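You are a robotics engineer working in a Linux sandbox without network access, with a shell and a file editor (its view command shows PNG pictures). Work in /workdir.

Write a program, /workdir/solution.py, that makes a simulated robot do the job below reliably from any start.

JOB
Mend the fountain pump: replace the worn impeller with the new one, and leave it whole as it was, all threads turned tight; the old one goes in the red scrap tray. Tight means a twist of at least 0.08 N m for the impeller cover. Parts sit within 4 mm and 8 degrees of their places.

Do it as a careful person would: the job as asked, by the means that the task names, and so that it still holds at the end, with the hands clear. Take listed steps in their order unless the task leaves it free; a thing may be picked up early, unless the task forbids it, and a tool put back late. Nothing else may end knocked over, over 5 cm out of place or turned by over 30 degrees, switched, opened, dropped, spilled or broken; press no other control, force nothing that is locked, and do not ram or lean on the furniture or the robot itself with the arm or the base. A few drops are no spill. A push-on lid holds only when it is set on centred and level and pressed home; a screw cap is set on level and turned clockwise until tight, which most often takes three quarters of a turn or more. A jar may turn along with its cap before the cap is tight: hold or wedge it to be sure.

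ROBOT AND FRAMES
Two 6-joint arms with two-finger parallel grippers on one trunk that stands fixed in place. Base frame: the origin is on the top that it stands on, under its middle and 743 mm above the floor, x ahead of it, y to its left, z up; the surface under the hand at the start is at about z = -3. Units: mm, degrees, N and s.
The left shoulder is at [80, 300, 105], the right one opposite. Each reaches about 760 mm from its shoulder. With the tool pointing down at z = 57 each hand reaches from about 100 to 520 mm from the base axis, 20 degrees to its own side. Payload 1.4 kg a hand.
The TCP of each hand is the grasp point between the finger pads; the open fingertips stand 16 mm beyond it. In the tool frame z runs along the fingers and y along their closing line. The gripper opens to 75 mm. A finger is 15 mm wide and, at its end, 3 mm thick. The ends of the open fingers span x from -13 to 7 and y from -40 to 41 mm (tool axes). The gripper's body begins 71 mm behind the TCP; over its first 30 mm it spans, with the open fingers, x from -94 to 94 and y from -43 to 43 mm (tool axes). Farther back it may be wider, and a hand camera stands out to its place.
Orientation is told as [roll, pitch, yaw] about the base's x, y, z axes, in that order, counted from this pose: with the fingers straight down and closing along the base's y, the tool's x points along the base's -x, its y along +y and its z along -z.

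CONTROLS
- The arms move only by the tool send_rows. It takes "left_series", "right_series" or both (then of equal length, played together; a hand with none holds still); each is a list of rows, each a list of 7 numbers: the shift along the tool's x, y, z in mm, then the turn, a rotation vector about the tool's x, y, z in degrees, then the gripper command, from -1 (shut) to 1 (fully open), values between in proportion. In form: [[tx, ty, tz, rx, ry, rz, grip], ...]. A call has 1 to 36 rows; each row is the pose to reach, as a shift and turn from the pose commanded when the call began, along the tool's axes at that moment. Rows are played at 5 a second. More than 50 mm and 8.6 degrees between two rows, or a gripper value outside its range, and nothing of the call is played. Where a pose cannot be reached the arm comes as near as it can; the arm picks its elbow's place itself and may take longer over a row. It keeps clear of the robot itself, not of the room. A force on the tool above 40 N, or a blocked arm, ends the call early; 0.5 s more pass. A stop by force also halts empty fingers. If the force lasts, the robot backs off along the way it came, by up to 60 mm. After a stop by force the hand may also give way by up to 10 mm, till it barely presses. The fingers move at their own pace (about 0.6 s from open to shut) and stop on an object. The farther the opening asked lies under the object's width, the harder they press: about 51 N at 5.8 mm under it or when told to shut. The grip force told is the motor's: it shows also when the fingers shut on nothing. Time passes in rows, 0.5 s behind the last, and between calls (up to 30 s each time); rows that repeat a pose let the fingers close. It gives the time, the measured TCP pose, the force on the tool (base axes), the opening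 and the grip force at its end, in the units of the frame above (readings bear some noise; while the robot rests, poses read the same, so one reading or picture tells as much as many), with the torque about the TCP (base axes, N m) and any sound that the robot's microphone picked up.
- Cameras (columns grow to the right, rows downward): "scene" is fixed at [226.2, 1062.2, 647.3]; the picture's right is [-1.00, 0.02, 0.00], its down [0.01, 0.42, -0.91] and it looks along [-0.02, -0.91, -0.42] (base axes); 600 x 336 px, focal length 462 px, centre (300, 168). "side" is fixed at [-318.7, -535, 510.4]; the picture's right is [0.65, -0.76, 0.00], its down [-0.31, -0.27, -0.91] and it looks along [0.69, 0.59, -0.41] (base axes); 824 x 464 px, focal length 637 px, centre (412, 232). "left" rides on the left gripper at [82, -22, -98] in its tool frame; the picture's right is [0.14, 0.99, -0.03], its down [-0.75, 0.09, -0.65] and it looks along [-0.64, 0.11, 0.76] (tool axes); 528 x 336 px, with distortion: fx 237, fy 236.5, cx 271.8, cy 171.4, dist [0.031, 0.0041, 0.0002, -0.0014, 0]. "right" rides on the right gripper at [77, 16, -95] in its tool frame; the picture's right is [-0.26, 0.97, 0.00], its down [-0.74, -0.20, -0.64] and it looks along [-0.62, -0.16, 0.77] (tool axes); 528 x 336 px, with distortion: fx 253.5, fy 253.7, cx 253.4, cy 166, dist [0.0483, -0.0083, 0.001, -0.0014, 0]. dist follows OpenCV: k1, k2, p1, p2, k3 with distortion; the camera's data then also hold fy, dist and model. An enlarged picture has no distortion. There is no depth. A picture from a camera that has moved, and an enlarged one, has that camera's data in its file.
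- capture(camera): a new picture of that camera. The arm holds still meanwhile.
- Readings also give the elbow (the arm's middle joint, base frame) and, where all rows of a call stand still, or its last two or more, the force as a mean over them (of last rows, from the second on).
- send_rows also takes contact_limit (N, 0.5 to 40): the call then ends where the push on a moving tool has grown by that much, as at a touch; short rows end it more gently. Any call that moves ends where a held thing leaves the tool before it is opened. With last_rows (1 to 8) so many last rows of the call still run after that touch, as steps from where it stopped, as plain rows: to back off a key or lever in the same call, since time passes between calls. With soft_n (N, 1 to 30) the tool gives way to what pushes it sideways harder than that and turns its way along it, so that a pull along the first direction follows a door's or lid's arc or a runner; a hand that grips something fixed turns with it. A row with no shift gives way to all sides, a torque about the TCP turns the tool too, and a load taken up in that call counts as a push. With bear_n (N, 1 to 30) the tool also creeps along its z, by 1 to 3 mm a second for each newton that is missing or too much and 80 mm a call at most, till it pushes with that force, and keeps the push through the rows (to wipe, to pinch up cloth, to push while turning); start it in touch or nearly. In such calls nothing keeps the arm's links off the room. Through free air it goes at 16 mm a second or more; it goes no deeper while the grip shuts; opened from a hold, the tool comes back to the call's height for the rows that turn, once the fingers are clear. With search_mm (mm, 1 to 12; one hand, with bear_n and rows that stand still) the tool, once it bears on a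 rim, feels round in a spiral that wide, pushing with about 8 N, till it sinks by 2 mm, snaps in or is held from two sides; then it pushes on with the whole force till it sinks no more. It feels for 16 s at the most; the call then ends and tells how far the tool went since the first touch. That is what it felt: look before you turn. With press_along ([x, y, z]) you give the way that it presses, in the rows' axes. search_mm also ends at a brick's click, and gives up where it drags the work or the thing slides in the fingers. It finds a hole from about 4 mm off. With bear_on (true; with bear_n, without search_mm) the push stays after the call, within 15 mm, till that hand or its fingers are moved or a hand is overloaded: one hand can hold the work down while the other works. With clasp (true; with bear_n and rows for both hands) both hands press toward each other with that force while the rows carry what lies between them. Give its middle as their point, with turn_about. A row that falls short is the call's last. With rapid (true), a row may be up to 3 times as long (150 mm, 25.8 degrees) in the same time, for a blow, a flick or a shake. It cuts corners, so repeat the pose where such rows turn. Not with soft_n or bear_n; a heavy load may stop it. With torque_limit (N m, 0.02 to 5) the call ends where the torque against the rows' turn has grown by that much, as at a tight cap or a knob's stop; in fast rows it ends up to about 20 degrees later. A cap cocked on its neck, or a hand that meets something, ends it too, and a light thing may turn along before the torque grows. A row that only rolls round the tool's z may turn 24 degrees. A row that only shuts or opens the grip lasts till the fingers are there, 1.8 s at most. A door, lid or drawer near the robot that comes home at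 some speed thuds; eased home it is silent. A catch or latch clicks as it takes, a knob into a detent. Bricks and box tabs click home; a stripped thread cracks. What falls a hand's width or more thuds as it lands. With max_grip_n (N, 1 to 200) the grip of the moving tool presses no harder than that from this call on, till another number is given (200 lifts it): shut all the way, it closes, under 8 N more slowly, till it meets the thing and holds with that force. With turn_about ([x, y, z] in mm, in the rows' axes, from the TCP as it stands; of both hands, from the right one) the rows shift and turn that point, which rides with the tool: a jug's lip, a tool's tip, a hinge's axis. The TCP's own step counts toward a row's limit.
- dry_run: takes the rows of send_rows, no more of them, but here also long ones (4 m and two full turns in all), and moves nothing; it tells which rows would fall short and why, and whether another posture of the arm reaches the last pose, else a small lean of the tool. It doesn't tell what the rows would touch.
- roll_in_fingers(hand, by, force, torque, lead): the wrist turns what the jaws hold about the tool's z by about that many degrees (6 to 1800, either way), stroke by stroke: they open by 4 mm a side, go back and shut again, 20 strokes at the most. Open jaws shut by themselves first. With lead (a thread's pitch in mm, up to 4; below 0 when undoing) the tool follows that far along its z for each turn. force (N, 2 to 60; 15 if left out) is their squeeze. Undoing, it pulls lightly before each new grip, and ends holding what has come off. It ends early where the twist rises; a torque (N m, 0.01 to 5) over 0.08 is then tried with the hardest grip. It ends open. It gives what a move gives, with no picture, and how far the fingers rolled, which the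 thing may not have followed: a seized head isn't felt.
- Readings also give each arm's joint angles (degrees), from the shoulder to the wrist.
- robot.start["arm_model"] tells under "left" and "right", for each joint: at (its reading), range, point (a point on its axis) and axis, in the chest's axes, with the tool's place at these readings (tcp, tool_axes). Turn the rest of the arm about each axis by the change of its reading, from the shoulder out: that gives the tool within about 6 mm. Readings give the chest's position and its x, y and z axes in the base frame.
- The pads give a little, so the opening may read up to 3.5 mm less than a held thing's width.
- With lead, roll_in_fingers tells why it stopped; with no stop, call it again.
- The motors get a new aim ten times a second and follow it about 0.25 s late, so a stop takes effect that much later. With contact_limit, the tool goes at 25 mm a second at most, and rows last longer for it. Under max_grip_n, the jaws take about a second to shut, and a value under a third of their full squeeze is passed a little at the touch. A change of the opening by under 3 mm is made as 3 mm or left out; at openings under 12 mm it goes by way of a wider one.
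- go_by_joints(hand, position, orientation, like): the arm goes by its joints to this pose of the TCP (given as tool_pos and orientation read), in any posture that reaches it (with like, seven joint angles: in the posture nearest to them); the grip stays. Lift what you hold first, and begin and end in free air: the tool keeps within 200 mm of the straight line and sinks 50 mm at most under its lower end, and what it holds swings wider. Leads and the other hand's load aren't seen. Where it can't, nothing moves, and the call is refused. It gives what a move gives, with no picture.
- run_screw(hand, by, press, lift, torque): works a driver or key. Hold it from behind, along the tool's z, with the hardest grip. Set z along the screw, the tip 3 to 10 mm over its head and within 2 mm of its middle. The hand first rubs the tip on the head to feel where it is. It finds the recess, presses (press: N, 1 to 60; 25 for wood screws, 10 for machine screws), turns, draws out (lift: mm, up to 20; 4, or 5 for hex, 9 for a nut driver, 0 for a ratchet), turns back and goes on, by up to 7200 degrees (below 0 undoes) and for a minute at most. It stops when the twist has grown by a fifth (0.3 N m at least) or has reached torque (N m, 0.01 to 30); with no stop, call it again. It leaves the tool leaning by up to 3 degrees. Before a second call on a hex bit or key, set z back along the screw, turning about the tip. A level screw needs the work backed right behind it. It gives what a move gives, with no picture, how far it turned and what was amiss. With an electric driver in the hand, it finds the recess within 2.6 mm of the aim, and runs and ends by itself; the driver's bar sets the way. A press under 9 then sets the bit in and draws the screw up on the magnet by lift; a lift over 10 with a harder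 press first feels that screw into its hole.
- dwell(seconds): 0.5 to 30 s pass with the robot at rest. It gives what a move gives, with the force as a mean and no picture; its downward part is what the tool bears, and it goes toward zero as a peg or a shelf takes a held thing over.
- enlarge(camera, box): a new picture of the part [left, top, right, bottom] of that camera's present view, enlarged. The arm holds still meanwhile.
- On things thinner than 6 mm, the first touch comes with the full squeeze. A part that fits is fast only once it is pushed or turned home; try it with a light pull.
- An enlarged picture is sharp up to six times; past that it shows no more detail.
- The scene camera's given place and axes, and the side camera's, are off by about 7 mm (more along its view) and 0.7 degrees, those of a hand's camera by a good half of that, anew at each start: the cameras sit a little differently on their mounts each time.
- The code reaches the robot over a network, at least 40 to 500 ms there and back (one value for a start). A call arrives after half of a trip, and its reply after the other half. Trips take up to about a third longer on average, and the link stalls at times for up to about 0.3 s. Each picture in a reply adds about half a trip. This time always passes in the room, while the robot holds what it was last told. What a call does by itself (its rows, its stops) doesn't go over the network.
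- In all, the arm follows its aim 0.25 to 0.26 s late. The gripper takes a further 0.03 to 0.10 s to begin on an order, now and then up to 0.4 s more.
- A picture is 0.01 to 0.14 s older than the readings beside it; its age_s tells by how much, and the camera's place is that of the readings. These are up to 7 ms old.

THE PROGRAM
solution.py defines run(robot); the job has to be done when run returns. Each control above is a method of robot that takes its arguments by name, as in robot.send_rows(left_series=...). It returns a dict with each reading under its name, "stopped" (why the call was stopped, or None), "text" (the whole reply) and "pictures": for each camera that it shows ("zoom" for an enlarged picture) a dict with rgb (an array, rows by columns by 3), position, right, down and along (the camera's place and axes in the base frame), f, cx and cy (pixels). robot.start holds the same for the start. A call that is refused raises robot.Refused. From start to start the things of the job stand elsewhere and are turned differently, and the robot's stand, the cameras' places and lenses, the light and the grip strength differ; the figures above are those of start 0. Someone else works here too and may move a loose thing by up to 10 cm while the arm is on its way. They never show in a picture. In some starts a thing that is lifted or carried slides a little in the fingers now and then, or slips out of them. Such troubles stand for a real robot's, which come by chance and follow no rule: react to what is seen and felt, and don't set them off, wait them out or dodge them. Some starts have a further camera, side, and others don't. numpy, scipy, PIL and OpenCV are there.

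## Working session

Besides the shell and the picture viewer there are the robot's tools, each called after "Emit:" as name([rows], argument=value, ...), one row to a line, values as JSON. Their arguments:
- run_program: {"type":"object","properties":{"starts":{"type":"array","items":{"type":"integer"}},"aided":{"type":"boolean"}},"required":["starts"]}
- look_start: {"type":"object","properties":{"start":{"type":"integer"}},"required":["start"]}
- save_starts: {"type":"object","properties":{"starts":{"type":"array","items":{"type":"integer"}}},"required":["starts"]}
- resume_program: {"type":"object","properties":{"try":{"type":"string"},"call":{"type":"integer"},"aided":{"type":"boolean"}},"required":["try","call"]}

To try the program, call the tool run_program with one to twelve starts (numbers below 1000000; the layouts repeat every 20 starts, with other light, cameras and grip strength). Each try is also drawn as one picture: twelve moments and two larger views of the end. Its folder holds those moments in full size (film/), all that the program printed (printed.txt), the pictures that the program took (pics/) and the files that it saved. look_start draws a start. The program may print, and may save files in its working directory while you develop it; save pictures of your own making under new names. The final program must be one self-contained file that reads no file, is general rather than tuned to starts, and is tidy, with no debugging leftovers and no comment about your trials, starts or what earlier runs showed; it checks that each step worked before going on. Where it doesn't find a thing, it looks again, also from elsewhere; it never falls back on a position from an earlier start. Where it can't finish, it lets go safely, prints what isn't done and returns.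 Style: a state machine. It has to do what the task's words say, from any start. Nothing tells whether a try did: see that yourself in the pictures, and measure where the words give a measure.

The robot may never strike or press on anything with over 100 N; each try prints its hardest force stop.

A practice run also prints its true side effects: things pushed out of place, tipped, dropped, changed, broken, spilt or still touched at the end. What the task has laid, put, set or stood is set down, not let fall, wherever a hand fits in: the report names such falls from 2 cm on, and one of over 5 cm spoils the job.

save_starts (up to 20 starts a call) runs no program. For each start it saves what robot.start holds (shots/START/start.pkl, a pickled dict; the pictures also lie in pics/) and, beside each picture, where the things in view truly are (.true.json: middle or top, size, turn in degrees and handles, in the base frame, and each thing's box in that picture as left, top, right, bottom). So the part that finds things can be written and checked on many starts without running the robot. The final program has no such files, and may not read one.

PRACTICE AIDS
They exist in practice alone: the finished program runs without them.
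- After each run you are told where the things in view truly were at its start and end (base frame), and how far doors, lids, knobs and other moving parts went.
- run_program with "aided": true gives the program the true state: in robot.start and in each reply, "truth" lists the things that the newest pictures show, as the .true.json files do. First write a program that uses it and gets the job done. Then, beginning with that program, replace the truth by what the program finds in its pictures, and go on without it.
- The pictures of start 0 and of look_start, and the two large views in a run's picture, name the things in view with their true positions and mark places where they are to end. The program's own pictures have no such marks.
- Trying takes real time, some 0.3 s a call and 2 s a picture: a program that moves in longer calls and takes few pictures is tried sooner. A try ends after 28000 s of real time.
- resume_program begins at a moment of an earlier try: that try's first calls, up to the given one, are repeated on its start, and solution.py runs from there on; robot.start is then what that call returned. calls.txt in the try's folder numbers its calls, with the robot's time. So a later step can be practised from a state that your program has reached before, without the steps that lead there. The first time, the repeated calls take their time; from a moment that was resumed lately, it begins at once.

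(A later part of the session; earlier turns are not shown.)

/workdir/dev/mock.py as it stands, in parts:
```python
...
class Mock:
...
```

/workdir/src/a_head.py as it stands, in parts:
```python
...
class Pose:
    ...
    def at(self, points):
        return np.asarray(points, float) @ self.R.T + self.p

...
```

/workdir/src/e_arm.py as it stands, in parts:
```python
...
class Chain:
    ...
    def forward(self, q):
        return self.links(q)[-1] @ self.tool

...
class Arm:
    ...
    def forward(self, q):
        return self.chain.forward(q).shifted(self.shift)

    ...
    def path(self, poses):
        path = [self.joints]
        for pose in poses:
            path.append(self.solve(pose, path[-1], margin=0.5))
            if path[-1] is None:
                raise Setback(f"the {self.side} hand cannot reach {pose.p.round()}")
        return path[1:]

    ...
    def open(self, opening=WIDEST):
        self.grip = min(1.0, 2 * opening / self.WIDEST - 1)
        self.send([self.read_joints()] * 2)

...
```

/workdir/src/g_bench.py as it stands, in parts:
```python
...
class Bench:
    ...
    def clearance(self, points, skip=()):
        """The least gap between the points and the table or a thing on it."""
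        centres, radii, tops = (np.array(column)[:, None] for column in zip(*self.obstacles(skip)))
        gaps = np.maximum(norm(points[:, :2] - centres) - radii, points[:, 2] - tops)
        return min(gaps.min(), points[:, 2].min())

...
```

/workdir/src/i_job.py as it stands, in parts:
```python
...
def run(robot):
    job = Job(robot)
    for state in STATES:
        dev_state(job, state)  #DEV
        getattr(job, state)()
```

```bash
cd /workdir && cat src/f_eye.py src/g_bench.py src/h_hand.py
```

```text
class Eye:
    """The camera on a hand."""

    def __init__(self, arm):
        self.arm = arm
        self.lens = View.of(arm.link.readings["pictures"][arm.side])
        self.lens.camera = arm.read_pose().inverse @ self.lens.camera
        self.mount = Pose(np.zeros(3))  # from the camera's given place on the hand to its true one

    def snap(self, centre=None, radius=None):
        """A picture around a point of the tool's frame, or the whole view, in that frame as given."""
        box = np.r_[0, 0, self.lens.size]
        if centre is not None:
            half = np.minimum(max(radius * self.lens.scale_at(centre), 25), self.lens.size / 2)
            middle = np.clip(self.lens.project(centre), half, self.lens.size - half)
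            box = np.r_[np.ceil(middle - half), np.floor(middle + half)]
        reply = self.arm.link.call("enlarge", camera=self.arm.side, box=box.tolist())
        view = View.of(reply["pictures"]["zoom"])
        view.camera = self.arm.read_pose().inverse @ view.camera
        return view

    def placed(self, snap, hand, screens=()):
        """That picture in the work frame. The fingers and the screens (shape, pose) block the view."""
        camera = hand @ self.mount @ snap.camera
        screens = [(Shape(30, blocks=finger_corners(self.arm.opening)), hand), *screens]
        return View(snap.rgb, camera, snap.focal, snap.centre, screens)

    def look(self, centre=None, radius=None, screens=()):
        snap = self.snap(None if centre is None else self.arm.pose.inverse.at(centre), radius)
        return self.placed(snap, self.arm.pose, screens)

    def find_fingers(self):
        """Where the camera sees the point that the readings call the TCP."""
        snap = self.snap(np.zeros(3), 38)
        fit = snap.locate(finger_edges(self.arm.opening), Pose(np.zeros(3)), reach=9, tilt=0.5, rise=6)
        return fit.pose.p if fit.quality > 0.5 else None

    def calibrate(self, sightings, fingers, anchor):
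        """Set joint offsets, mount and shift so that all sightings agree on one upright thing.

        A sighting is the joint readings and the thing's pose in the tool's frame as given.
        """
        spread = np.repeat([1, 2.5, 0.6, 3, 30], 3)

        def adopt(x):
            self.arm.offsets, self.arm.shift = x[:6].copy(), x[12:].copy()
            self.mount = Pose(x[9:12]) @ Pose(np.zeros(3)).turned(turn(x[6:9]), self.lens.camera.p)

        def misfit(x):
            adopt(x)
            errors = []
            for q, seen in sightings:
                pose = self.arm.forward(q + self.arm.offsets) @ self.mount @ seen
                error = np.r_[(pose.p - anchor) / 0.7, np.degrees(pose.axis[:2]) / 0.25]
                errors.append(error / (1 + error @ error / 15) ** 0.25)
            if fingers is not None:
                errors.append(self.mount.at(fingers) / 0.6)
            return np.concatenate([*errors, x / spread])

        best = least_squares(misfit, np.zeros(15), x_scale=spread, xtol=1e-4, ftol=1e-4)
        adopt(best.x)
        dev_log("  calibrated", self.arm.side, best.x, norm(best.fun[:5 * len(sightings)].reshape(-1, 5)), best.fun[-18:-15])  #DEV


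# ------------------------------------------------------------------- bench

class Bench:
    """What is known of the things on the table."""

    FIXTURES = [((0, 0), 75, 400)] + [((60, y), 55, 70) for y in (-370, -300, -230, 230, 300, 370)]

    def __init__(self):
        self.places = {}
        self.stack = [MOTOR, WELL, WORN, BUSH, COVER, CAGE]     # what shares the shaft's axis

    def seat(self, part):
        return Pose([*self.places[MOTOR].p[:2], DECK + part.seat])

    def note(self, part, pose):
        """Take a sighting of an upright part. One part of the pump tells where the others are."""
        self.places[part] = Pose(pose.p, turn(UP * heading(pose.R[:, 0])))
        if part in self.stack:
            for other in self.stack:
                R = self.places[other].R if other in self.places else np.eye(3)
                self.places[other] = Pose([*pose.p[:2], DECK + other.seat], R)

    def take(self, part):
        self.places.pop(part, None)
        if part in self.stack:
            self.stack.remove(part)

    def obstacles(self, skip=()):
        """Upright drums (centre, radius, top) that cover the things."""
        drums = list(self.FIXTURES)
        for part, pose in self.places.items():
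            if part in skip:
                continue
            if part is MOTOR:
                own = [(x, y, 26, 0) for x in range(-18, 91, 27) for y in (-21, 21)] + [(87, 0, 15, 31)]
            elif part is TRAY:
                own = [(x, y, 33, part.height) for x in (-40, 0, 40) for y in (-25, 25)]
            else:
                own = [(0, 0, part.radius, part.height)]
            drums += [(pose.at([x, y, 0])[:2], radius, pose.p[2] + top) for x, y, radius, top in own]
        return drums

    def clearance(self, points, skip=()):
        """The least gap between the points and the table or a thing on it."""
        centres, radii, tops = (np.array(column)[:, None] for column in zip(*self.obstacles(skip)))
        gaps = np.maximum(norm(points[:, :2] - centres) - radii, points[:, 2] - tops)
        return min(gaps.min(), points[:, 2].min())

    def screens(self, part):
        """The things that may hide a part."""
        return [(other.shape, pose) for other, pose in self.places.items()
                if other not in (part, TRAY, WELL)]

    def free_spots(self, foot):
        """Places to set a part down, for the arm that stands at foot; the best first."""
        spots = np.array([(x, y, 0.0) for x in range(150, 341, 10) for y in range(-400, 401, 10)])
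        spots = spots[(norm(spots - foot) > 215) & (norm(spots - foot) < 370)]
        room = np.min([norm(spots[:, :2] - centre) - radius for centre, radius, _ in self.obstacles()], axis=0)
        cost = norm(spots - self.places[MOTOR].p) / 10 + abs(norm(spots - foot) - 280) / 8 - np.minimum(room, 115)
        return spots[np.argsort(cost)][room[np.argsort(cost)] > 50]


# ------------------------------------------------------------------- hands

FOUND = 0.33    # least quality of a fit that counts as a sighting
LEANS = (15, 20, 25, 30, 35)


class Hand:
    """An arm with its camera, and what it can do with one part."""

    def __init__(self, link, side, bench):
        self.arm = Arm(link, side)
        self.eye = Eye(self.arm)
        self.bench = bench
        self.calibrated = False
        self.part = None    # what the fingers hold
        self.grasp = None   # its pose in the tool's frame

    @property
    def held(self):
        return self.arm.pose @ self.grasp

    def distance(self, point):
        return norm((point - self.arm.foot)[:2])

    # -- moving

    def body(self, opening):
        """Points, in the tool's frame, all over the fingers, gripper, camera and held part."""
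        fingers = [np.vstack(np.linspace(c[:-4], c[4:], 5)) for c in finger_corners(opening)]
        points = [*fingers, box_corners((-94, -70, -45), range(-80, 81, 20), (-70,)),
                  box_corners((20, 45, 70, 100), (-38, 0, 38), (-80,))]
        if self.part:
            ring = [self.part.radius * turn(UP * angle)[0] for angle in range(0, 360, 45)]
            points += [self.grasp.at(ring + z * UP) for z in (0, self.part.height)]
        return np.vstack(points)

    def lifted(self, pose, height):
        """Joint angles that raise a pose by a height, leaning the hand outward if it has to."""
        sideways = np.cross(unit((pose.p - self.arm.foot) * [1, 1, 0]), UP)
        for lean in range(0, 50, 8):
            q = self.arm.solve(Pose(pose.p + max(height, 0) * UP, turn(lean * sideways) @ pose.R), margin=1)
            if q is not None:
                return q
        return None

    def travel(self, goal):
        """Go to a pose by the lowest way that stays well clear of the things."""
        arm, body = self.arm, self.body(self.arm.opening)
        ends, last = (arm.pose, goal), arm.solve(goal, margin=1)
        if last is None:
            raise Setback(f"the {arm.side} hand cannot reach {goal.p.round()}")
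        gaps = [self.bench.clearance(end.at(body)) for end in ends]
        best, most = None, -12
        for level in range(85 if norm((goal.p - ends[0].p)[:2]) > 90 else 10, 220, 25):
            up, down = ([self.lifted(end, height) for height in np.arange(level - end.at(body)[:, 2].min(), 0, -40)]
                        for end in ends)
            stops = [q for q in (arm.joints, *up[::-1], *down, last) if q is not None]
            path = [q for a, b in zip(stops, stops[1:]) for q in np.linspace(a, b, 2 + int(abs(b - a).max() / 4.5))[1:]]
            spare = min(self.bench.clearance(pose.at(body))
                        - min(22, *(gap + 0.2 * norm(pose.p - end.p) for gap, end in zip(gaps, ends)))
                        for pose in map(arm.forward, path))
            if spare > most:
                best, most = path, spare
            if spare > -3:
                break
        if best is None:
            raise Setback(f"the {arm.side} hand has no clear way to {goal.p.round()}")
        arm.follow(best)

    def lookout(self, bearing, reach, height, lean):
        """A pose some degrees round toward the other arm, or None."""
        point = self.arm.foot + turn(-np.sign(self.arm.foot[1]) * bearing * UP) @ [reach, 0, height]
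        poses = (self.arm.stance(point, lean + more) for more in range(0, 30, 5))
        return next((pose for pose in poses if self.arm.solve(pose) is not None), None)

    def rest(self):
        goal = self.lookout(-5, 200, 195, 20)
        if norm(goal.p - self.arm.pose.p) > 30:
            self.travel(goal)

    def rise(self, height, **options):
        return self.arm.line(self.arm.pose.shifted(height * UP), **options)

    # -- looking

    def screens(self, part, hand):
        held = [(self.part.shape, hand @ self.grasp)] if self.part not in (None, part) else []
        return self.bench.screens(part) + held

    def vantage(self, part, place, distance, leans=(15, 25, 35, 45), yaws=(0, 30, -30, 60, -60), gap=15):
        """A pose from which the camera sees a part well, or None."""
        centre, body = place.at([0, 0, part.height / 2]), self.body(self.arm.opening)
        best, most = None, 0.45
        for yaw, lean, (slant, aside) in product(yaws, leans, ((24, 0), (20, 0.35), (20, -0.35))):
            sight = unit(np.array([-np.tan(np.radians(slant)), aside, 1]))
            R = self.arm.stance(centre, lean, yaw).R
            pose = Pose(centre - R @ (self.eye.lens.camera.p * [1, 0, 1] + distance * sight), R)
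            view = self.eye.placed(self.eye.lens, pose, self.screens(part, pose))
            points, pixels, _, _ = view.edges(part.shape, place, part.shape.width / 6)
            seen = (view.contains(pixels, 8) & ~view.blind(points)).mean()
            room = min(self.bench.clearance(pose.at(body)), pose.at(body)[:, 2].min() - COVER.height)
            if seen > most and room > gap and self.arm.solve(pose) is not None:
                best, most = pose, seen + 0.1
        return best

    def face(self, part, place=None):
        """Go to where the camera sees a part."""
        for distance in np.array([0, 40, 90, 160]) + 160 + 1.3 * part.radius:
            pose = self.vantage(part, place or self.bench.places[part], distance)
            if pose:
                return self.travel(pose)
        raise Setback(f"the {self.arm.side} hand has no view of the {part.name}")

    def measure(self, part, guess, reach, tilt=0.4, rise=2.0):
        radius = np.hypot(part.radius, part.height / 2) + reach + 2 * rise
        view = self.eye.look(guess.at([0, 0, part.height / 2]), max(radius, 28), self.screens(part, self.arm.pose))
        return view.locate(part.shape, guess, reach, tilt, rise)

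    def sight(self, part, reach):
        """Look for a part close to where it was; returns the fit if it is there."""
        fit = self.measure(part, self.bench.places[part], reach, rise=0.5 if part in self.bench.stack else 2.0)
        if fit.quality < FOUND:
            return None
        self.bench.note(part, fit.pose)
        return fit

    def check_hold(self):
        """See how the part lies in the fingers."""
        part = self.part
        for reach, tilt, rise in ((4, 1.5, 1.0), (12, 7, 5.0)):
            if self.arm.opening < 5:
                break
            fit = self.measure(part, self.held, reach, tilt, rise)
            if fit.quality > FOUND:
                self.grasp = self.arm.pose.inverse @ fit.pose
                return
        raise Setback(f"the {part.name} is not in the fingers as it should be")

    def calibrate(self):
        """Learn how the arm and camera lie off their readings, from views of the fitted cage."""
        cage, fingers = self.bench.places[CAGE], self.eye.find_fingers()
        views = []

        def take_in(snap, q, *doubt):
            hand = self.arm.forward(q + self.arm.offsets)
            fit = self.eye.placed(snap, hand).locate(CAGE.shape, cage, *doubt)
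            return [(q, (hand @ self.eye.mount).inverse @ fit.pose.raised(45))] * int(fit.quality > FOUND)

        sightings = []
        for lean, yaw, nearest in ((20, 0, 300), (15, 0, 190), (15, 55, 180), (5, 100, 175),
                                   (15, -55, 180), (5, -100, 175), (30, 0, 175), (35, 0, 290)):
            poses = (self.vantage(CAGE, cage, distance, (lean, lean + 8, lean + 16), (yaw, 0.6 * yaw),
                                  gap=12 if sightings else 40) for distance in range(nearest, 330, 20))
            pose = next(filter(None, poses), None)
            if pose is None:
                continue
            self.travel(pose)
            snap = self.eye.snap(self.arm.pose.inverse.at(cage.at([0, 0, 35])), 60 if sightings else 85)
            views.append((snap, self.arm.read_joints()))
            sightings += take_in(*views[-1], *((12, 1.7, 5) if sightings else (40, 4, 12)))
            if sightings:
                self.eye.calibrate(sightings, fingers, cage.at([0, 0, 45]))
        sightings = [sighting for view in views for sighting in take_in(*view, 5, 1.5, 3)]
        self.calibrated = len(sightings) >= 3 and fingers is not None
        if self.calibrated:
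            self.eye.calibrate(sightings, fingers, cage.at([0, 0, 45]))

    # -- handling

    def gape(self, part):
        return min(2 * part.radius + 22, Arm.WIDEST)

    def plan_grip(self, part, lift, then=(), turns=None):
        """The hand's pose for a grip on a part, from which it can rise by lift and reach other places.

        turns are the headings that the fingers may close along; any will do if there are none.
        """
        arm, point = self.arm, self.bench.places[part].at([0, 0, part.hold])
        yaws = (0, 20, -20, 40, -40, 65, -65, 90, -90) if turns is None else sorted(
            (wrap(angle - 90 - heading(point - arm.foot), 180) for angle in turns), key=abs)
        body = self.body(self.gape(part))
        skip = self.bench.stack[1:] if part in self.bench.stack else [part]
        for gap, yaw, lean in product((min(12, part.hold - 3), 0), yaws, LEANS):
            pose = arm.stance(point, lean, yaw)
            poses = [pose.shifted(-5 * UP), pose.shifted(lift * UP)]
            poses += [arm.stance(place + part.hold * UP, lean) for place in then]
            if (self.bench.clearance(pose.at(body), skip) > min(gap, 2 if part in self.bench.stack else gap)
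                    and all(arm.solve(other) is not None for other in poses)):
                return pose
        return None

    def descend(self, part, pose):
        """Bring the open fingers round a part, at the pose planned for it."""
        self.arm.open(self.gape(part))
        self.travel(pose.shifted((part.height - part.hold + 16) * UP))
        for height in (7, 0):
            if not self.sight(part, 6):
                raise Setback(f"the {part.name} is no longer where it was")
            point = self.bench.places[part].at([0, 0, part.hold + height])
            if height:
                self.arm.line(Pose(point - pose.R @ TIP, pose.R), step=8)
            self.arm.settle(TIP, point, height=3 if height else 1.2)

    def close_on(self, part, widths=None):
        low, high = widths or (2 * part.radius - 4.5, 2 * part.radius + 1.5)
        before = self.arm.pose
        self.arm.shut(part.squeeze)
        dev_log("  shut on", part.name, self.arm.opening, "hand moved", self.arm.pose.p - before.p)  #DEV
        if not low < self.arm.opening < high:
            raise Setback(f"the fingers did not close on the {part.name}")
        grasp = before.inverse @ self.bench.places[part]
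        self.part, self.grasp = part, grasp.shifted(-grasp.at([0, 0, part.hold + 5]) * [0, 1, 0])

    def carrying(self, point, yaw=0):
        """The hand's pose that has the held part upright with its foot at a point."""
        R = swing(self.held.axis, UP) @ self.arm.pose.R
        R = turn(UP * (heading(point - self.arm.foot) + yaw + 90 - heading(R[:, 1]))) @ R
        return Pose(point - R @ self.grasp.p, R)

    def release(self):
        """Let go of the part where it stands, and rise clear of it."""
        part = self.part
        self.arm.ease()
        self.bench.note(part, self.held)
        self.part = None
        self.arm.open(self.gape(part))
        self.rise(part.height - part.hold + 18, step=8)

    def set_down(self, point):
        """Stand the held part on a level surface."""
        part = self.part
        self.travel(self.carrying(point + 35 * UP))
        self.check_hold()
        self.arm.line(self.carrying(point + 7 * UP), step=8)
        for depth in (5, 12):
            self.arm.line(self.carrying(point - depth * UP), step=3, free=False)
            dev_log("  down", self.held.p - point)  #DEV
            if self.held.p[2] > point[2] - depth + 1.5:
                break
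        self.release()
        self.bench.places[part].p[2] = point[2]
        if not self.sight(part, 8):
            raise Setback(f"the {part.name} does not stand where it was set down")

    def park(self):
        """Set the held part down on a bare piece of the table."""
        spots = self.bench.free_spots(self.arm.foot)
        for _ in range(6):
            if not len(spots):
                break
            spot = spots[0]
            self.face(PATCH, Pose(spot))
            view = self.eye.look(screens=self.screens(PATCH, self.arm.pose))
            dev_view(view, "spot")  #DEV
            points, pixels, _, _ = view.edges(PATCH.shape, Pose(spot), 4)
            u, v = np.rint(pixels[view.contains(pixels) & ~view.blind(points)]).astype(int).T
            dev_log("  spot", spot, view.bare_map[v, u].mean())  #DEV
            if view.bare_map[v, u].mean() > 0.9:
                return self.set_down(spot)
            spots = spots[norm(spots - spot) > 45]
        raise Setback(f"there is no bare place for the {self.part.name}")

    def bear(self, force):
        """Press down (or, below zero, pull up) where the hand is."""
        q = self.arm.joints
        text = ""
        for share in (0.4, 0.7, 1):
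            text += self.arm.follow([q], force=-share * force * UP, free=False)
            dev_log("   bear", share * force, "F", self.arm.reading("wrist_force"), self.held.p, np.degrees(self.held.axis[:2]))  #DEV
        return text

    def thread(self, miss):
        """Start the held part onto the pump, aiming off the axis by miss. Returns whether it went on."""
        arm, part = self.arm, self.part
        mouth = self.bench.seat(MOTOR).at([0, 0, part.mouth]) + miss
        arm.line(self.carrying(mouth + 6 * UP), step=6)
        for _ in range(2):
            arm.settle(self.grasp.p, mouth + 6 * UP, across=0.6, height=2.5)
            self.check_hold()
        arm.settle(self.grasp.p, mouth + 6 * UP, across=0.5, height=2.5)
        dev_log("  over mouth", self.held.p - mouth, np.degrees(self.held.axis[:2]))  #DEV
        dev_snap(self, "over")  #DEV
        q = arm.joints
        stroke = np.eye(6)[1] * (mouth[2] - 8 - self.held.p[2]) / arm.chain.slopes(q, self.grasp.p)[1][2, 1]
        arm.follow(list(np.linspace(q, q + stroke, 6)[1:]), free=False)
        dev_log("  dipped", self.held.p - mouth, np.degrees(self.held.axis[:2]))  #DEV
        dev_snap(self, "dipped")  #DEV
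        self.check_hold()
        return self.held.p[2] < mouth[2] - 4 and norm((self.held.p - mouth + miss)[:2]) < 4

    def slide_home(self):
        """Lower the held part along the shaft and press it onto its seat."""
        seat = self.bench.seat(self.part).p
        self.arm.line(self.carrying(seat + 7 * UP), step=5, free=False)
        dev_log("  near seat", self.held.p - seat, np.degrees(self.held.axis[:2]))  #DEV
        if self.part.radius > 20:
            self.arm.settle(self.grasp.p, seat + 7 * UP, height=3)
        self.arm.line(self.carrying(seat - 1 * UP), step=3, free=False)
        dev_log("  at seat", self.held.p - seat, np.degrees(self.held.axis[:2]))  #DEV
        self.bear(self.part.push + 4)
        self.arm.ease()
        self.check_hold()
        dev_log("  pressed", self.held.p - seat, np.degrees(self.held.axis[:2]))  #DEV
        return self.held.p[2] - seat[2]
```

```bash
cd /workdir && cat src/i_job.py dev/devlog.py dev/mock.py dev/mocks.sh dev/lib.py dev/build.py
```

```text
# --------------------------------------------------------------------- job

class Job:
    """The state machine."""

    def __init__(self, robot):
        self.link, self.bench = Link(robot), Bench()
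        self.hands = [Hand(self.link, side, self.bench) for side in ("left", "right")]

    def use(self, hand):
        for other in self.hands:
            if other is not hand:
                other.rest()
        return hand

    def nearest(self, *points):
        hands = [hand for hand in self.hands if hand.calibrated] or self.hands
        return sorted(hands, key=lambda hand: max(hand.distance(point) for point in points))

    def search(self, part):
        """Look over the whole table for a part, with each hand and from several places."""
        bench = self.bench
        height = DECK + part.seat if part in bench.stack else 0
        hands = self.nearest(bench.places[part].p) if part in bench.places else self.hands
        rounds = ([(35, 200, 195, 15)], [(0, 200, 195, 15), (70, 200, 195, 15)],
                  [(20, 290, 190, 15), (55, 300, 190, 15), (35, 160, 180, 5)])
        for lookouts, hand in product(rounds, hands):
            for lookout in lookouts:
                self.use(hand).travel(hand.lookout(*lookout))
                view = hand.eye.look(screens=hand.screens(part, hand.arm.pose))
                dev_view(view, "search")  #DEV
                for guess in view.scan(part.shape, np.eye(3), height)[:3]:
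                    fit = hand.measure(part, guess, *((10, 1, 4) if hand.calibrated else (20, 4, 14)))
                    if fit.quality > FOUND:
                        return bench.note(part, fit.pose)
        raise Setback(f"the {part.name} is nowhere to be seen")

    def find(self, hand, part):
        """Look closely at a part, and search for it if it is not where it was."""
        for _ in range(3):
            self.use(hand).face(part)
            fit = hand.sight(part, 16)
            if fit:
                return fit
            self.search(part)
        raise Setback(f"the {part.name} cannot be made out")

    def grip(self, part, lift, then=()):
        """Take hold of a part with the hand that suits it, and return that hand."""
        for hand in self.nearest(self.bench.places[part].p, *then):
            fit = self.find(hand, part)
            turns = None
            if part.shape.period:
                whole = fit.shown[-24:].reshape(6, 4)
                dev_log("  vanes", whole.round(1).tolist())  #DEV
                whole = whole.mean(1).reshape(2, 3).min(0)
                turns = [heading(fit.pose.R[:, 0]) + 60 * k for k in range(3) if part is NEW or whole[k] == whole.max()]
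            pose = hand.plan_grip(part, lift, then, turns)
            if pose:
                hand.descend(part, pose)
                hand.close_on(part)
                return hand
        raise Setback(f"neither hand can get at the {part.name}")

    def draw_off(self, hand):
        part = hand.part
        hand.rise(DECK + part.mouth + 12 - hand.held.p[2], step=5, free=False)
        self.bench.take(part)
        hand.arm.ease()
        hand.check_hold()

    def fetch(self, part):
        above = self.bench.seat(MOTOR).at([0, 0, part.mouth + 22])
        hand = self.grip(part, 40, [above, self.bench.seat(part).p])
        hand.rise(30, step=6)
        self.bench.take(part)
        hand.check_hold()
        return hand

    def put_on(self, hand):
        part = hand.part
        self.find(hand, self.bench.stack[-1])
        mouth = self.bench.seat(MOTOR).at([0, 0, part.mouth])
        hand.travel(hand.carrying(mouth + 20 * UP))
        for miss in [np.zeros(3)] * 3:
            if hand.thread(miss):
                return hand.slide_home()
            hand.rise(mouth[2] + 15 - hand.held.p[2], step=5)
        raise Setback(f"the {part.name} does not go onto the pump")

    # -- states

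    def survey(self):
        for hand in self.hands:
            arm = hand.arm
            arm.line(arm.pose.shifted(arm.foot + [200, 0, 145] - arm.pose.p), step=25)
            hand.rest()
        self.search(CAGE)
        for hand in self.hands:
            self.use(hand).calibrate()
        hand = self.nearest(self.bench.places[CAGE].p)[0]
        self.use(hand).face(MOTOR)
        fit = hand.measure(MOTOR, self.bench.places[MOTOR], 1, rise=0.5)
        self.bench.places[MOTOR].R = turn(UP * heading(fit.pose.R[:, 0]))
        self.search(NEW)
        self.search(TRAY)

    def remove_cage(self):
        hand = self.grip(CAGE, 75)
        self.draw_off(hand)
        hand.park()

    def twist(self, hand, yaw, force, pace=7):
        """Turn the hand about the shaft until it has a yaw, following the thread."""
        start, axis = hand.arm.pose, self.bench.seat(MOTOR).p
        by = yaw - wrap(heading(start.R[:, 1]) - 90 - heading(axis - hand.arm.foot))
        if hand.part:
            start = hand.carrying(np.r_[axis[:2], hand.held.p[2]], yaw - by)
        poses = [start.turned(turn(UP * a), axis).shifted(UP * a * 3 / 360)
                 for a in np.linspace(0, by, 2 + int(abs(by) / pace))[1:]]
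        path = hand.arm.path(poses)
        hand.arm.follow(path, force=-force * UP, free=False)
        dev_log("   twist", yaw, "lag", path[-1] - hand.arm.joints, hand.held.p - axis, np.degrees(hand.held.axis[:2]), "M", hand.arm.reading("wrist_torque"), hand.arm.opening)  #DEV
        return (path[-1] - hand.arm.joints)[5]

    def regrip(self, hand, yaw, height):
        arm, seat = hand.arm, self.bench.seat(COVER).raised(height)
        lean = angle_between(arm.pose.axis, -UP)
        arm.ease()
        hand.part = None
        arm.open()
        now = wrap(heading(arm.pose.R[:, 1]) - 90 - heading(seat.p - arm.foot))
        point = seat.at([0, 0, COVER.hold])
        arm.follow(arm.path([arm.stance(point + 3 * UP, 15, a) for a in np.linspace(now, yaw, 3 + int(abs(yaw - now) / 7))]))
        fit = hand.measure(COVER, seat, 5, 1.0, 1.5)
        dev_truth("cover", "motor")  #DEV
        self.bench.places[COVER] = seat
        arm.settle(TIP, point)
        hand.close_on(COVER)

    def remove_cover(self):
        hand = self.grip(COVER, 45)
        for stroke in range(5):
            self.regrip(hand, -100, min(3, 1.6 * stroke))
            for yaw in (-95, -90, -80, -50, 0, 50, 100):
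                self.twist(hand, yaw, -2)
            hand.rise(10, step=3, free=False)
            dev_log("  lift test", hand.held.p)  #DEV
            if hand.held.p[2] > DECK + 8:
                break
        self.draw_off(hand)
        hand.park()

    def remove_bush(self):
        hand = self.grip(BUSH, 30)
        self.draw_off(hand)
        hand.park()

    def scrap_worn(self):
        tray = self.bench.places[TRAY]
        hand = self.grip(WORN, 75, [tray.p, tray.at([0, 0, 45])])
        self.draw_off(hand)
        self.find(hand, TRAY)
        hand.set_down(self.bench.places[TRAY].at([0, 0, 4]))

    def fit(self, part):
        hand = self.fetch(part)
        self.put_on(hand)
        self.bench.stack.append(part)
        hand.release()
        fit = hand.measure(part, self.bench.places[part], 5, 1.5, 3)
        dev_truth(part.name[-6:], "bush", "motor")  #DEV

    def fit_new(self):
        self.fit(NEW)

    def fit_bush(self):
        self.fit(BUSH)

    def fit_cover(self):
        hand = self.fetch(COVER)
        self.put_on(hand)
        self.bench.stack.append(COVER)
        dev_state(self, "tighten")  #DEV
        self.tighten()

    def tighten(self):
        hand = next(hand for hand in self.hands if hand.part)
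        for stroke in range(4):
            for yaw in np.arange(95 if stroke else -5, -101, -5):
                if abs(self.twist(hand, yaw, 4, pace=3)) > 2.2:
                    hand.release()
                    hand.measure(COVER, self.bench.places[COVER], 5, 1.5, 3)
                    dev_truth("cover", "motor")  #DEV
                    return
            self.regrip(hand, 100, 1.5)

    def fit_cage(self):
        self.fit(CAGE)
        self.use(None)


STATES = ["survey", "remove_cage", "remove_cover", "remove_bush", "scrap_worn", "fit_new", "fit_bush", "fit_cover", "fit_cage"]


def run(robot):
    job = Job(robot)
    for state in STATES:
        dev_state(job, state)  #DEV
        getattr(job, state)()


import pickle as _pk, time as _time, traceback as _tb
np.set_printoptions(precision=2,suppress=True,linewidth=200)
class DEV:
    log=None; calls=0; t=0; truth={}; n=0; on=False
def dev_log(*a,level=1):
    if not DEV.on: return
    if DEV.log is None: DEV.log=open('log.txt','w')
    print(' ' if level==1 else '~',DEV.calls,*[round(float(x),2) if isinstance(x,(float,np.floating)) else x for x in a],file=DEV.log,flush=True)
def dev_reply(control,args,reply):
    DEV.calls+=1; DEV.t=reply.get('t')
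    for t in reply.get('truth') or []: DEV.truth[t['name']]=t
    x=[l for l in reply['text'].split('\n') if l and not l.startswith(('t:','left_','right_','chest','left joints','right joints'))]
    if x and control!='enlarge': dev_log('   TEXT',x)
def dev_draw(v,items,size=(400,340),txt=''):
    px=[]
    for sh,pose in items:
        P,p,_,_=v.edges(sh,pose,sh.width/25); px.append(p[~v.blind(P)])
    a=np.vstack(px); a=a[v.contains(a,-20)]
    if len(a)<3: a=np.array([[0,0],v.size])
    c=(a.min(0)+a.max(0))/2; k=min(np.array(size)/(1.3*(a.max(0)-a.min(0))+30)); o=np.array(size)/2-k*c
    im=cv2.warpAffine(np.ascontiguousarray(v.rgb[...,::-1]),np.c_[np.eye(2)*k,o],size,flags=cv2.INTER_CUBIC); im=(255*np.clip(im/max(1,np.percentile(im,99.5)),0,1)**.7).astype(np.uint8)
    for p,col in zip(px,[(0,0,255),(0,255,255),(255,0,255),(255,255,0)]):
        for u in p: cv2.circle(im,tuple(int(round(a*16)) for a in np.clip(u*k+o,-50,2000)),12,col,-1,cv2.LINE_AA,4)
    cv2.putText(im,txt,(4,14),0,.45,(0,255,255),1,cv2.LINE_AA)
    return im
def dev_name(shape): return getattr(shape,'name',str(shape.width))
def dev_pack(v): return dict(rgb=v.rgb,cam=(v.camera.p,v.camera.R),f=v.focal,c=v.centre,screens=[(dict(vars(s)),p.p,p.R) for s,p in v.screens],truth=dict(DEV.truth))
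def dev_unshape(d): s=Shape.__new__(Shape); vars(s).update(d); return s
def dev_unpack(d):
    v=View(d['rgb'],Pose(*d['cam']),d['f'],d['c'],[(dev_unshape(s),Pose(p,R)) for s,p,R in d['screens']]); v.d=d; return v
def dev_view(v,name):
    if not DEV.on: return
    _pk.dump(dev_pack(v),open(f'v{DEV.calls:03d}_{name}.pkl','wb')); cv2.imwrite(f'v{DEV.calls:03d}_{name}.jpg',v.rgb[...,::-1])
def dev_fit(v,shape,guess,fit,args):
    if not DEV.on: return
    DEV.n+=1; n=f'f{DEV.calls:03d}_{DEV.n}_{dev_name(shape)}'
    dev_log('   fit',n,'q',fit.quality,'at',fit.pose.p,'d',fit.pose.p-guess.p,'tilt',np.degrees(fit.pose.axis[:2]))
    _pk.dump(dict(dev_pack(v),shape=dict(vars(shape)),guess=(guess.p,guess.R),fit=(fit.pose.p,fit.pose.R),q=fit.quality,args=args),open(n+'.pkl','wb'))
    cv2.imwrite(n+'.jpg',dev_draw(v,[(shape,fit.pose)],txt=f'{n} q{fit.quality:.2f}'))
def dev_truth(*ks): dev_log('   TRUTH',[(k,t['centre'],t['tilt'],t['yaw']) for k,t in DEV.truth.items() if 'centre' in t and any(a in k for a in ks)])
def dev_snap(hand,name):
    if not DEV.on: return
    c=hand.bench.seat(MOTOR); v=hand.eye.look(c.at([0,0,35]),50); n=f's{DEV.calls:03d}_{name}'
    cv2.imwrite(n+'.jpg',dev_draw(v,[(hand.part.shape,hand.held),(WELL.shape,c)],txt=n))
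def dev_state(job,name):
    if not DEV.on: return
    dev_log('STATE',name,'t',DEV.t,'cpu',round(_time.process_time())); P=lambda p:p and (p.p.tolist(),p.R.tolist())
    d=dict(calls=DEV.calls,state=name,stack=[p.name for p in job.bench.stack],places={k.name:P(v) for k,v in job.bench.places.items()},
      hands=[dict(cal=h.calibrated,part=h.part and h.part.name,grasp=P(h.grasp),mount=P(h.eye.mount),lens=(P(h.eye.lens.camera),float(h.eye.lens.focal),h.eye.lens.centre.tolist()),offsets=h.arm.offsets.tolist(),shift=h.arm.shift.tolist(),aim=h.arm.aim.tolist(),grip=float(h.arm.grip)) for h in job.hands])
    open(f'state_{DEV.calls:03d}_{name}.txt','w').write(repr(d))
def dev_restore(robot,d):
    parts={p.name:p for p in (CAGE,COVER,BUSH,WORN,NEW,WELL,MOTOR,TRAY)}; P=lambda a:a and Pose(a[0],np.array(a[1]))
    robot.start.setdefault('arm_model',d['arm_model']); robot.start.setdefault('chest position',d['chest'])
    robot.start['pictures']={s:dict(rgb=np.zeros((336,528,3),np.uint8),position=[0,0,0],right=[1,0,0],down=[0,1,0],along=[0,0,1],f=1,cx=0,cy=0) for s in('left','right')}
    job=Job(robot); DEV.calls=d['calls']; job.bench.stack=[parts[n] for n in d['stack']]; job.bench.places={parts[k]:P(v) for k,v in d['places'].items()}
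    for h,e in zip(job.hands,d['hands']):
        h.calibrated=e['cal']; h.part=parts.get(e['part']); h.grasp=P(e['grasp']); h.eye.mount=P(e['mount']); h.eye.lens=View(h.eye.lens.rgb,P(e['lens'][0]),*e['lens'][1:])
        a=h.arm; a.offsets,a.shift,a.aim,a.grip=np.array(e['offsets']),np.array(e['shift']),np.array(e['aim']),e['grip']
    return job
"""mock.py first last [move]: planning only, with a perfect arm and perfect sight"""
from lib import *
import traceback,io,contextlib
class Mock:
    class Refused(Exception): pass
    def __init__(s,n,move):
        s.rng=np.random.default_rng(n); s.start=pickle.load(open(f'/workdir/shots/{n%20}/start.pkl','rb')); s.move=move
        import json
        T={t['name']:t for f in glob.glob(f'/workdir/shots/{n%20}/pics/*.true.json') for t in json.load(open(f))['things']}
        P=lambda k,z:Pose([*T[k]['centre'][:2],z],turn(UP*T[k]['yaw']))
        s.w={p:P('strainer cage',DECK+p.seat) for p in(MOTOR,WELL,WORN,BUSH,COVER,CAGE)}; s.w[NEW]=P('new impeller',0); s.w[TRAY]=P('scrap tray',0); s.leaf=P('pump leaflet',0)
        s.w[WORN].R=turn(UP*s.rng.uniform(0,360))
        s.pose={h:Pose(s.start[h+'_tool_pos'],Rotation.from_euler('xyz',s.start[h+'_orientation'],degrees=True).as_matrix()@FINGERS_DOWN) for h in('left','right')}
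        s.ch={h:Chain(s.start['arm_model'][h],np.array(s.start['chest position'])) for h in s.pose}; s.q={h:s.ch[h].home for h in s.pose}
        s.off={h:s.rng.normal(0,[0,.5,.7,2.5,1.3,2]) for h in s.pose}
        s.width={h:75. for h in s.pose}; s.hold={h:None for h in s.pose}; s.rows=0; s.calls=0; s.job=None; s.turned=0; s.least=(99,); s.lleaf=(999,); s.ymax=0
    def hand(s,h): return s.job.hands[h=='right']
    def true(s,h): a=s.hand(h).arm; return a.forward(s.q[h]+a.offsets)
    def reply(s):
        o=dict(stopped=None,text='',t=0); s.calls+=1
        for h,p in s.pose.items():
            p=s.ch[h].forward(s.q[h])
            o.update({h+'_tool_pos':p.p,h+'_orientation':Rotation.from_matrix(p.R@FINGERS_DOWN).as_euler('xyz',degrees=True),h+'_joint angles':np.insert(s.q[h],2,0),h+'_grip_width':s.width[h]})
        return o
    def send_rows(s,left_series=None,right_series=None,**k):
        h='left' if left_series else 'right'; rows=left_series or right_series; p0=s.pose[h]; last=np.zeros(7); assert len(rows)<=36
        for r in np.array(rows):
            assert norm(r[:3]-last[:3])<50 and norm(turn_vector(turn(r[3:6])@turn(last[3:6]).T))<8.6; last=r; s.rows+=1
            s.pose[h]=p0@Pose(r[:3],turn(r[3:6])); q=s.ch[h].solve(s.pose[h],s.q[h],-.5); assert q is not None,('unreachable',s.q[h]); s.q[h]=q; T=s.true(h)
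            if s.hold[h]:
                p,g=s.hold[h]; new=T@g; on=norm((new.p-s.w[MOTOR].p)[:2])<8; floor=DECK+p.seat if on else 4*(norm((new.p-s.w[TRAY].p)[:2])<50)
                if new.axis[2]>.9:
                    fix=Pose([*new.p[:2],max(new.p[2],floor)],new.R)
                    if p is COVER and on and (s.turned<360 or new.p[2]<DECK+4):
                        t=s.turned+wrap(heading(new.R[:,0])-heading(s.w[p].R[:,0])); s.turned=np.clip(t,0,360)
                        fix=Pose([*new.p[:2],DECK+s.turned/120],turn(UP*max(0,-t))@new.R)
                    a=s.hand(h).arm; q=a.chain.solve((fix@g.inverse).shifted(-a.shift),q+a.offsets,-20)-a.offsets; s.q[h]=q; new=fix
                s.w[p]=new
            if s.calls>4:
                B=Bench(); B.places={p:x for p,x in s.w.items() if norm((x.p-T.at(TIP))[:2])>25 or p is MOTOR}
                for x in s.hold.values(): x and B.places.pop(x[0],0)
                pts=T.at(s.hand(h).body(s.width[h]))
                if norm((s.w[MOTOR].p-T.at(TIP))[:2])>12 and pts[:,2].min()>8: s.least=min(s.least,(round(B.clearance(pts[pts[:,2]>20])),s.state))
                l=s.leaf.inverse.at(pts); s.lleaf=min(s.lleaf,(round(np.maximum((-96+l[:,2]*.45-l[:,1])*.9,abs(l[:,0])-210).min()),s.state)); s.ymax=max(s.ymax,abs(pts[:,1]).max())
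        w=(rows[-1][6]+1)*37.5; T=s.true(h)
        if w>1: s.hold[h]=None; s.width[h]=w
        elif not s.hold[h]:
            c=[p for p in(CAGE,COVER,BUSH,WORN,NEW) if norm(s.w[p].at([0,0,p.hold])-T.at(TIP))<5]
            s.width[h]=2*c[0].radius-1.4 if c else 0; s.hold[h]=(c[0],T.inverse@s.w[c[0]]) if c else None
        return s.reply()
    def enlarge(s,camera,box):
        o=s.reply(); l=s.hand(camera).eye.lens; c=s.ch[camera].forward(s.q[camera])@l.camera
        assert min(box)>=0 and box[2]<=528 and box[3]<=336 and box[2]>box[0]+8,box
        o['pictures']={'zoom':dict(rgb=np.full((336,528,3),128,np.uint8),position=c.p,right=c.R[:,0],down=c.R[:,1],along=c.R[:,2],f=l.focal,cx=l.centre[0],cy=l.centre[1])}; return o
def vis(v,shape):
    p=next(p for p in M.w if p.shape is shape); pose=M.w[p]; P,px,_,_=v.edges(shape,pose,shape.width/6)
    w=View(v.rgb,v.camera,v.focal,v.centre,[v.screens[0]]+[(o.shape,x) for o,x in M.w.items() if o not in(p,TRAY,WELL)])
    return p,pose,(v.contains(px)&~w.blind(P)).mean()
def locate(v,shape,guess,reach,tilt=.5,rise=2):
    if shape.width==30: return Fit(guess,.9,0)
    p,pose,k=vis(v,shape); shown=np.ones(32)
    if p is WORN: shown[-24:]=np.repeat([1,0,0,1,0,1],4)
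    return Fit(Pose(pose.p.copy(),pose.R),.7*min(1,k/.6)*(k>.3)*(norm(pose.p-guess.p)<reach+3+2*rise),shown)
def scan(v,shape,R,height):
    p,pose,k=vis(v,shape); return [pose] if k>.7 and norm(pose.p-v.camera.p)<600 and abs(pose.p[2]-height)<10 else []
def cal(e,*a): e.arm.offsets=M.off[e.arm.side]
View.locate=locate; View.scan=scan; Eye.calibrate=cal; Arm.FRICTION=np.zeros(6); Arm.STIFFNESS=np.ones(6)*1e3
def dev_state(job,name):
    M.job=job; M.state=name
    if M.move and name!='survey' and M.rng.random()<.25:
        c=[p for p in(CAGE,COVER,BUSH,NEW,TRAY) if M.w[p].p[2]<3 and not(p is TRAY and M.w[WORN].p[2]<10)]
        if not c: return
        p=c[M.rng.integers(len(c))]
        for k in range(30):
            x=M.w[p].shifted(turn(UP*M.rng.uniform(0,360))[0]*M.rng.uniform(30,100)); B=Bench(); B.places={o:y for o,y in M.w.items() if o is not p}
            if min(norm(x.p[:2]-c)-r for c,r,_ in B.obstacles())>p.radius+20 and M.leaf.inverse.at(x.p)[1]<-96-p.radius-20: M.w[p]=x; break
for n in range(int(sys.argv[1]),int(sys.argv[2])):
    M=Mock(n,len(sys.argv)>3); t0=time.time(); err=''; out=io.StringIO()
    try:
        with contextlib.redirect_stdout(out): run(M)
    except Exception as e: err=f'{M.state}: {e!r} '+' '.join(f'{f.name}:{f.lineno}' for f in traceback.extract_tb(e.__traceback__)[2:])
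    ok=all(norm(M.w[p].p-M.w[MOTOR].at([0,0,p.seat]))<2 for p in(NEW,BUSH,COVER,CAGE)) and norm(M.w[WORN].p-M.w[TRAY].p)<45 and M.turned<1
    print(n,'ok' if ok else 'FAIL',M.calls,M.rows,f'{time.time()-t0:.0f}s',*M.least,'leaf',*M.lleaf,'y',round(M.ymax),err,out.getvalue().replace('\n',' | ')[:400],flush=True)
export OMP_NUM_THREADS=1 OPENBLAS_NUM_THREADS=1; m=$(( ($1+$2)/2 ))
python3 /workdir/dev/mock.py $1 $m $3 > /tmp/0 2>&1 & python3 /workdir/dev/mock.py $m $2 $3 > /tmp/1 2>&1; wait; cat /tmp/0 /tmp/1
import pickle,sys,glob,time; sys.path.insert(0,'/workdir/dev')
for f in sorted(glob.glob('/workdir/src/*.py'))+['/workdir/dev/devlog.py']: exec(compile(open(f).read(),f,'exec'))
from plot import plot,grid
def ld(f):
    v=dev_unpack(pickle.load(open(f,'rb'))); v.name=f; return v
"""build.py dev [extra files] | final"""
import sys,glob
src=''.join(open(f).read() for f in sorted(glob.glob('/workdir/src/*.py')))
if sys.argv[1]=='final':
    out=''.join(l for l in src.splitlines(True) if '#DEV' not in l).rstrip('\n')+'\n'
else:
    out=src+open('/workdir/dev/devlog.py').read()+'DEV.on=True\n'+''.join(open(f).read() for f in sys.argv[2:])
open('/workdir/solution.py','w').write(out); compile(out,'solution.py','exec')
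```

```bash
cd /workdir && python3 - <<'E'
s=open('dev/mock.py').read()
s=s.replace("for n in range(int(sys.argv[1]),int(sys.argv[2])):","import lib; lib.dev_state=dev_state\nfor n in range(int(sys.argv[1]),int(sys.argv[2])):")
open('dev/mock.py','w').write(s)
E
time sh dev/mocks.sh 0 20 | cut -c1-260 | tail -30
```

```text
0 ok 378 1807 7s 12 survey leaf 47 remove_cover y 504  
1 FAIL 91 635 2s 4 survey leaf 71 survey y 402 survey: Setback('the scrap tray is nowhere to be seen') survey:106 search:36 
2 ok 376 1747 7s 13 fit_cover leaf 55 remove_cover y 466  
3 ok 380 1797 7s 12 survey leaf 76 scrap_worn y 514  
4 FAIL 150 944 3s 4 survey leaf 125 remove_cage y 402 remove_cover: Setback('the left hand has no clear way to [149.  43.  60.]') remove_cover:152 park:259 set_down:232 travel:67 
5 ok 376 1713 6s 13 fit_cover leaf 85 remove_cage y 417  
6 FAIL 206 1243 5s 4 survey leaf -23 remove_cover y 432 fit_new: Setback('the left hand has no clear way to [179. -56. 156.]') fit_new:175 fit:168 put_on:82 find:41 face:111 travel:67 
7 ok 376 1746 8s 8 fit_cover leaf 92 fit_new y 466  
8 FAIL 136 844 3s 4 survey leaf 87 remove_cage y 402 remove_cover: Setback('the left hand cannot reach [295.   1. 113.]') remove_cover:151 draw_off:67 rise:82 line:189 path:180 
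9 ok 376 1812 9s 15 fit_bush leaf 122 remove_cage y 504  
10 ok 377 1786 8s 1 fit_new leaf 70 fit_cage y 477  
11 FAIL 121 707 3s 13 survey leaf 117 remove_cover y 402 remove_cover: Setback('the left hand has no clear way to [ 87. 144. 116.]') remove_cover:152 park:252 face:111 travel:67 
12 ok 371 1670 8s 13 fit_cover leaf 75 fit_new y 402  
13 ok 380 1798 7s 8 fit_bush leaf 52 fit_new y 454  
14 ok 389 1824 7s 4 survey leaf 103 remove_cage y 501  
15 ok 407 1993 7s 4 survey leaf 105 fit_cover y 406  
16 ok 403 1971 7s 4 survey leaf 61 fit_new y 447  
17 ok 380 1760 7s 14 survey leaf 6 remove_cover y 504  
18 ok 371 1743 8s 14 survey leaf 115 remove_cage y 532  
19 FAIL 81 549 2s 4 survey leaf 48 survey y 403 survey: Setback('the scrap tray is nowhere to be seen') survey:106 search:36 
real	1m2.690s
user	1m57.400s
sys	0m0.378s
```

```bash
cd /workdir && cat > /tmp/dbg.py <<'E'
import sys; n=int(sys.argv[1]); sys.argv=['x','0','0']; sys.path.insert(0,'/workdir/dev')
exec(open('/workdir/dev/mock.py').read())
M=Mock(n,False)
try: run(M)
except Exception as e:
    print(repr(e)); tb=e.__traceback__
    while tb.tb_next: tb=tb.tb_next
    L=tb.tb_frame.f_locals
    print({p.name:x.p for p,x in M.w.items()}, M.off)
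    if 'stops' in L:
        print('gaps',L['gaps'],'most',L['most'],L['spare']); 
        for q in L['stops']: 
            P=L['arm'].forward(q); print(q,P.p,L['self'].bench.clearance(P.at(L['body'])))
    else: print({k:v for k,v in L.items() if k in('fit','guess','path')})
E
for n in 1 4 6 11 8; do python3 /tmp/dbg.py $n 2>&1 | cut -c1-700; done
```

```text
Setback('the scrap tray is nowhere to be seen')
{'pump': array([266., -62.,  66.]), 'shaft': array([266., -62.,  66.]), 'worn impeller': array([266., -62.,  32.]), 'shaft bush': array([266., -62.,  82.]), 'impeller cover': array([266., -62.,  66.]), 'strainer cage': array([266., -62.,  66.]), 'new impeller': array([253., 265.,   0.]), 'scrap tray': array([ 275., -361.,    0.])} {'left': array([ 0.  ,  0.17, -0.91,  2.26,  0.58, -1.07]), 'right': array([ 0.  ,  0.18,  0.21,  0.07,  0.71, -1.47])}
{}
Setback('the left hand has no clear way to [149.  43.  60.]')
{'pump': array([278.,  79.,  66.]), 'shaft': array([278.,  79.,  66.]), 'worn impeller': array([278.,  79.,  32.]), 'shaft bush': array([278.,  79.,  82.]), 'impeller cover': array([113.9 , 118.36,  99.05]), 'strainer cage': array([330., 240.,   0.]), 'new impeller': array([252., 349.,   0.]), 'scrap tray': array([ 271., -234.,    0.])} {'left': array([ 0.  ,  0.83,  0.46, -4.1 , -0.01, -1.25]), 'right': array([ 0.  , -0.8 ,  0.17,  0.59,  2.05,  0.63])}
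gaps [np.float64(16.184414266956196), np.float64(7.724389459879049)] most -12 -42.72096998606198
[ 72.52 -21.02 120.79  72.24  77.27 -57.49] [115.88 120.86 123.7 ] 16.184414266956196
[ 72.52 -20.12 113.07  79.06  77.27 -57.49] [115.88 120.86 154.9 ] 16.18441474384329
[ 72.5  -25.07 107.39  81.69  77.24 -57.5 ] [115.88 120.86 194.9 ] 23.369474108133645
[ 72.44 -35.83 107.06  76.79  77.17 -57.54] [115.88 120.86 234.9 ] 33.641976544532994
[70.47 -6.75 85.72 77.93 89.27 -0.24] [149.04  43.09 234.65] 3.8336224941886314
[70.51 -2.37 90.17 77.09 89.33 -0.22] [149.04  43.09 194.65] 7.724387994702866
[ 70.51  -4.1  101.08  67.91  89.33  -0.22] [149.04  43.09 154.65] 7.724388825594318
[ 70.51  -4.44 110.5   58.84  89.33  -0.22] [149.04  43.09 114.65] 7.724387913074935
[ 70.51  -3.37 118.67  49.6   89.33  -0.22] [149.04  43.09  74.65] 7.724371208565827
[ 70.51  -2.59 121.44  46.05  89.33  -0.22] [149.04  43.09  59.65] 7.724327963219196
Setback('the left hand has no clear way to [179. -56. 156.]')
{'pump': array([229., -26.,  66.]), 'shaft': array([229., -26.,  66.]), 'worn impeller': array([ 208., -336.,    4.]), 'shaft bush': array([ 340., -320.,    0.]), 'impeller cover': array([ 340., -110.,    0.]), 'strainer cage': array([ 340., -210.,    0.]), 'new impeller': array([118.,  95.,  30.]), 'scrap tray': array([ 208., -336.,    0.])} {'left': array([ 0.  , -1.28, -0.1 ,  2.53,  1.76,  1.31]), 'right': array([ 0.  ,  0.14,  0.39,  0.45, -1.4 , -1.69])}
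gaps [np.float64(20.110225452988743), np.float64(20.21207645484069)] most -12 -31.03946998158608
[ 61.96 -22.72 132.18  56.2   64.33 -56.35] [121.92 100.78  84.93] 20.110225452988743
[ 61.96 -23.   127.8   60.86  64.33 -56.35] [121.92 100.78 104.93] 20.11025780859896
[ 61.96 -22.46 118.36  69.75  64.33 -56.35] [121.92 100.78 144.93] 20.110225984154127
[ 61.96 -20.61 107.94  78.32  64.33 -56.35] [121.92 100.78 184.93] 20.110230024000572
[ 61.96 -17.54  96.28  86.92  64.33 -56.35] [121.92 100.78 224.93] 20.110229813978663
[ 60.46 -20.09  89.45  88.92  62.35 -57.38] [121.92 100.78 264.93] 27.097449113450452
[71.55 12.42 58.96 77.79 92.31  8.65] [179.1  -56.45 268.98] 21.730053918550666
[71.55 16.57 61.44 79.16 92.31  8.65] [179.1  -56.45 228.98] 21.425216882081074
[71.55 21.74 62.92 80.5  92.31  8.65] [179.1  -56.45 188.98] 21.25173048307252
[71.55 19.49 73.87 71.81 92.31  8.65] [179.1  -56.45 155.66] 20.212075316886647
Setback('the left hand has no clear way to [ 87. 144. 116.]')
{'pump': array([311.,  72.,  66.]), 'shaft': array([311.,  72.,  66.]), 'worn impeller': array([311.,  72.,  32.]), 'shaft bush': array([311.,  72.,  82.]), 'impeller cover': array([311.04,  72.06, 107.06]), 'strainer cage': array([340., 270.,   0.]), 'new impeller': array([235., 189.,   0.]), 'scrap tray': array([ 359., -189.,    0.])} {'left': array([ 0.  ,  0.61, -0.36, -0.74, -0.69,  1.14]), 'right': array([ 0.  ,  0.37, -1.29,  3.92, -0.13,  1.36])}
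gaps [np.float64(14.06466430416512), np.float64(18.476570868185462)] most -12 -24.137831918293017
[ 43.01  15.29  84.36  82.7  104.92 101.11] [309.23  69.38 131.71] 14.06466430416512
[ 43.02   8.01  88.44  77.9  104.95 101.13] [309.23  69.38 154.65] 31.805314016424063
[ 43.04   1.97  87.39  77.   104.99 101.14] [309.23  69.38 194.65] 69.15246654174592
[ 43.06  -3.04  85.54  75.86 105.02 101.15] [309.23  69.38 234.65] 105.09310842254268
[ 76.59 -29.56  99.58  86.19  82.09 -17.33] [ 87.15 144.02 237.63] 18.840738805690805
[ 76.59 -33.89 111.65  78.45  82.09 -17.33] [ 87.15 144.02 197.63] 18.839967877579582
[ 76.59 -37.26 122.62  70.84  82.09 -17.33] [ 87.15 144.02 157.63] 18.83996977097854
[ 76.59 -39.64 132.8   63.05  82.09 -17.33] [ 87.15 144.02 117.63] 18.839968761432388
[ 76.59 -39.71 133.17  62.75  82.09 -17.33] [ 87.15 144.02 116.1 ] 18.476569824051964
Setback('the left hand cannot reach [295.   1. 113.]')
{'pump': array([297.,   3.,  66.]), 'shaft': array([297.,   3.,  66.]), 'worn impeller': array([297.,   3.,  32.]), 'shaft bush': array([297.,   3.,  82.]), 'impeller cover': array([297.04,   3.05,  79.  ]), 'strainer cage': array([340., 230.,   0.]), 'new impeller': array([240., 138.,   0.]), 'scrap tray': array([ 348., -252.,    0.])} {'left': array([ 0.  , -0.68, -0.25, -5.78, -0.25, -1.91]), 'right': array([ 0.  ,  0.48,  0.97,  1.92, -0.07,  1.72])}
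{'path': [array([ 52.02,  24.62,  78.09,  79.67, 104.91, 100.99]), array([ 52.02,  24.66,  76.99,  80.75, 104.91, 100.99]), None]}
```

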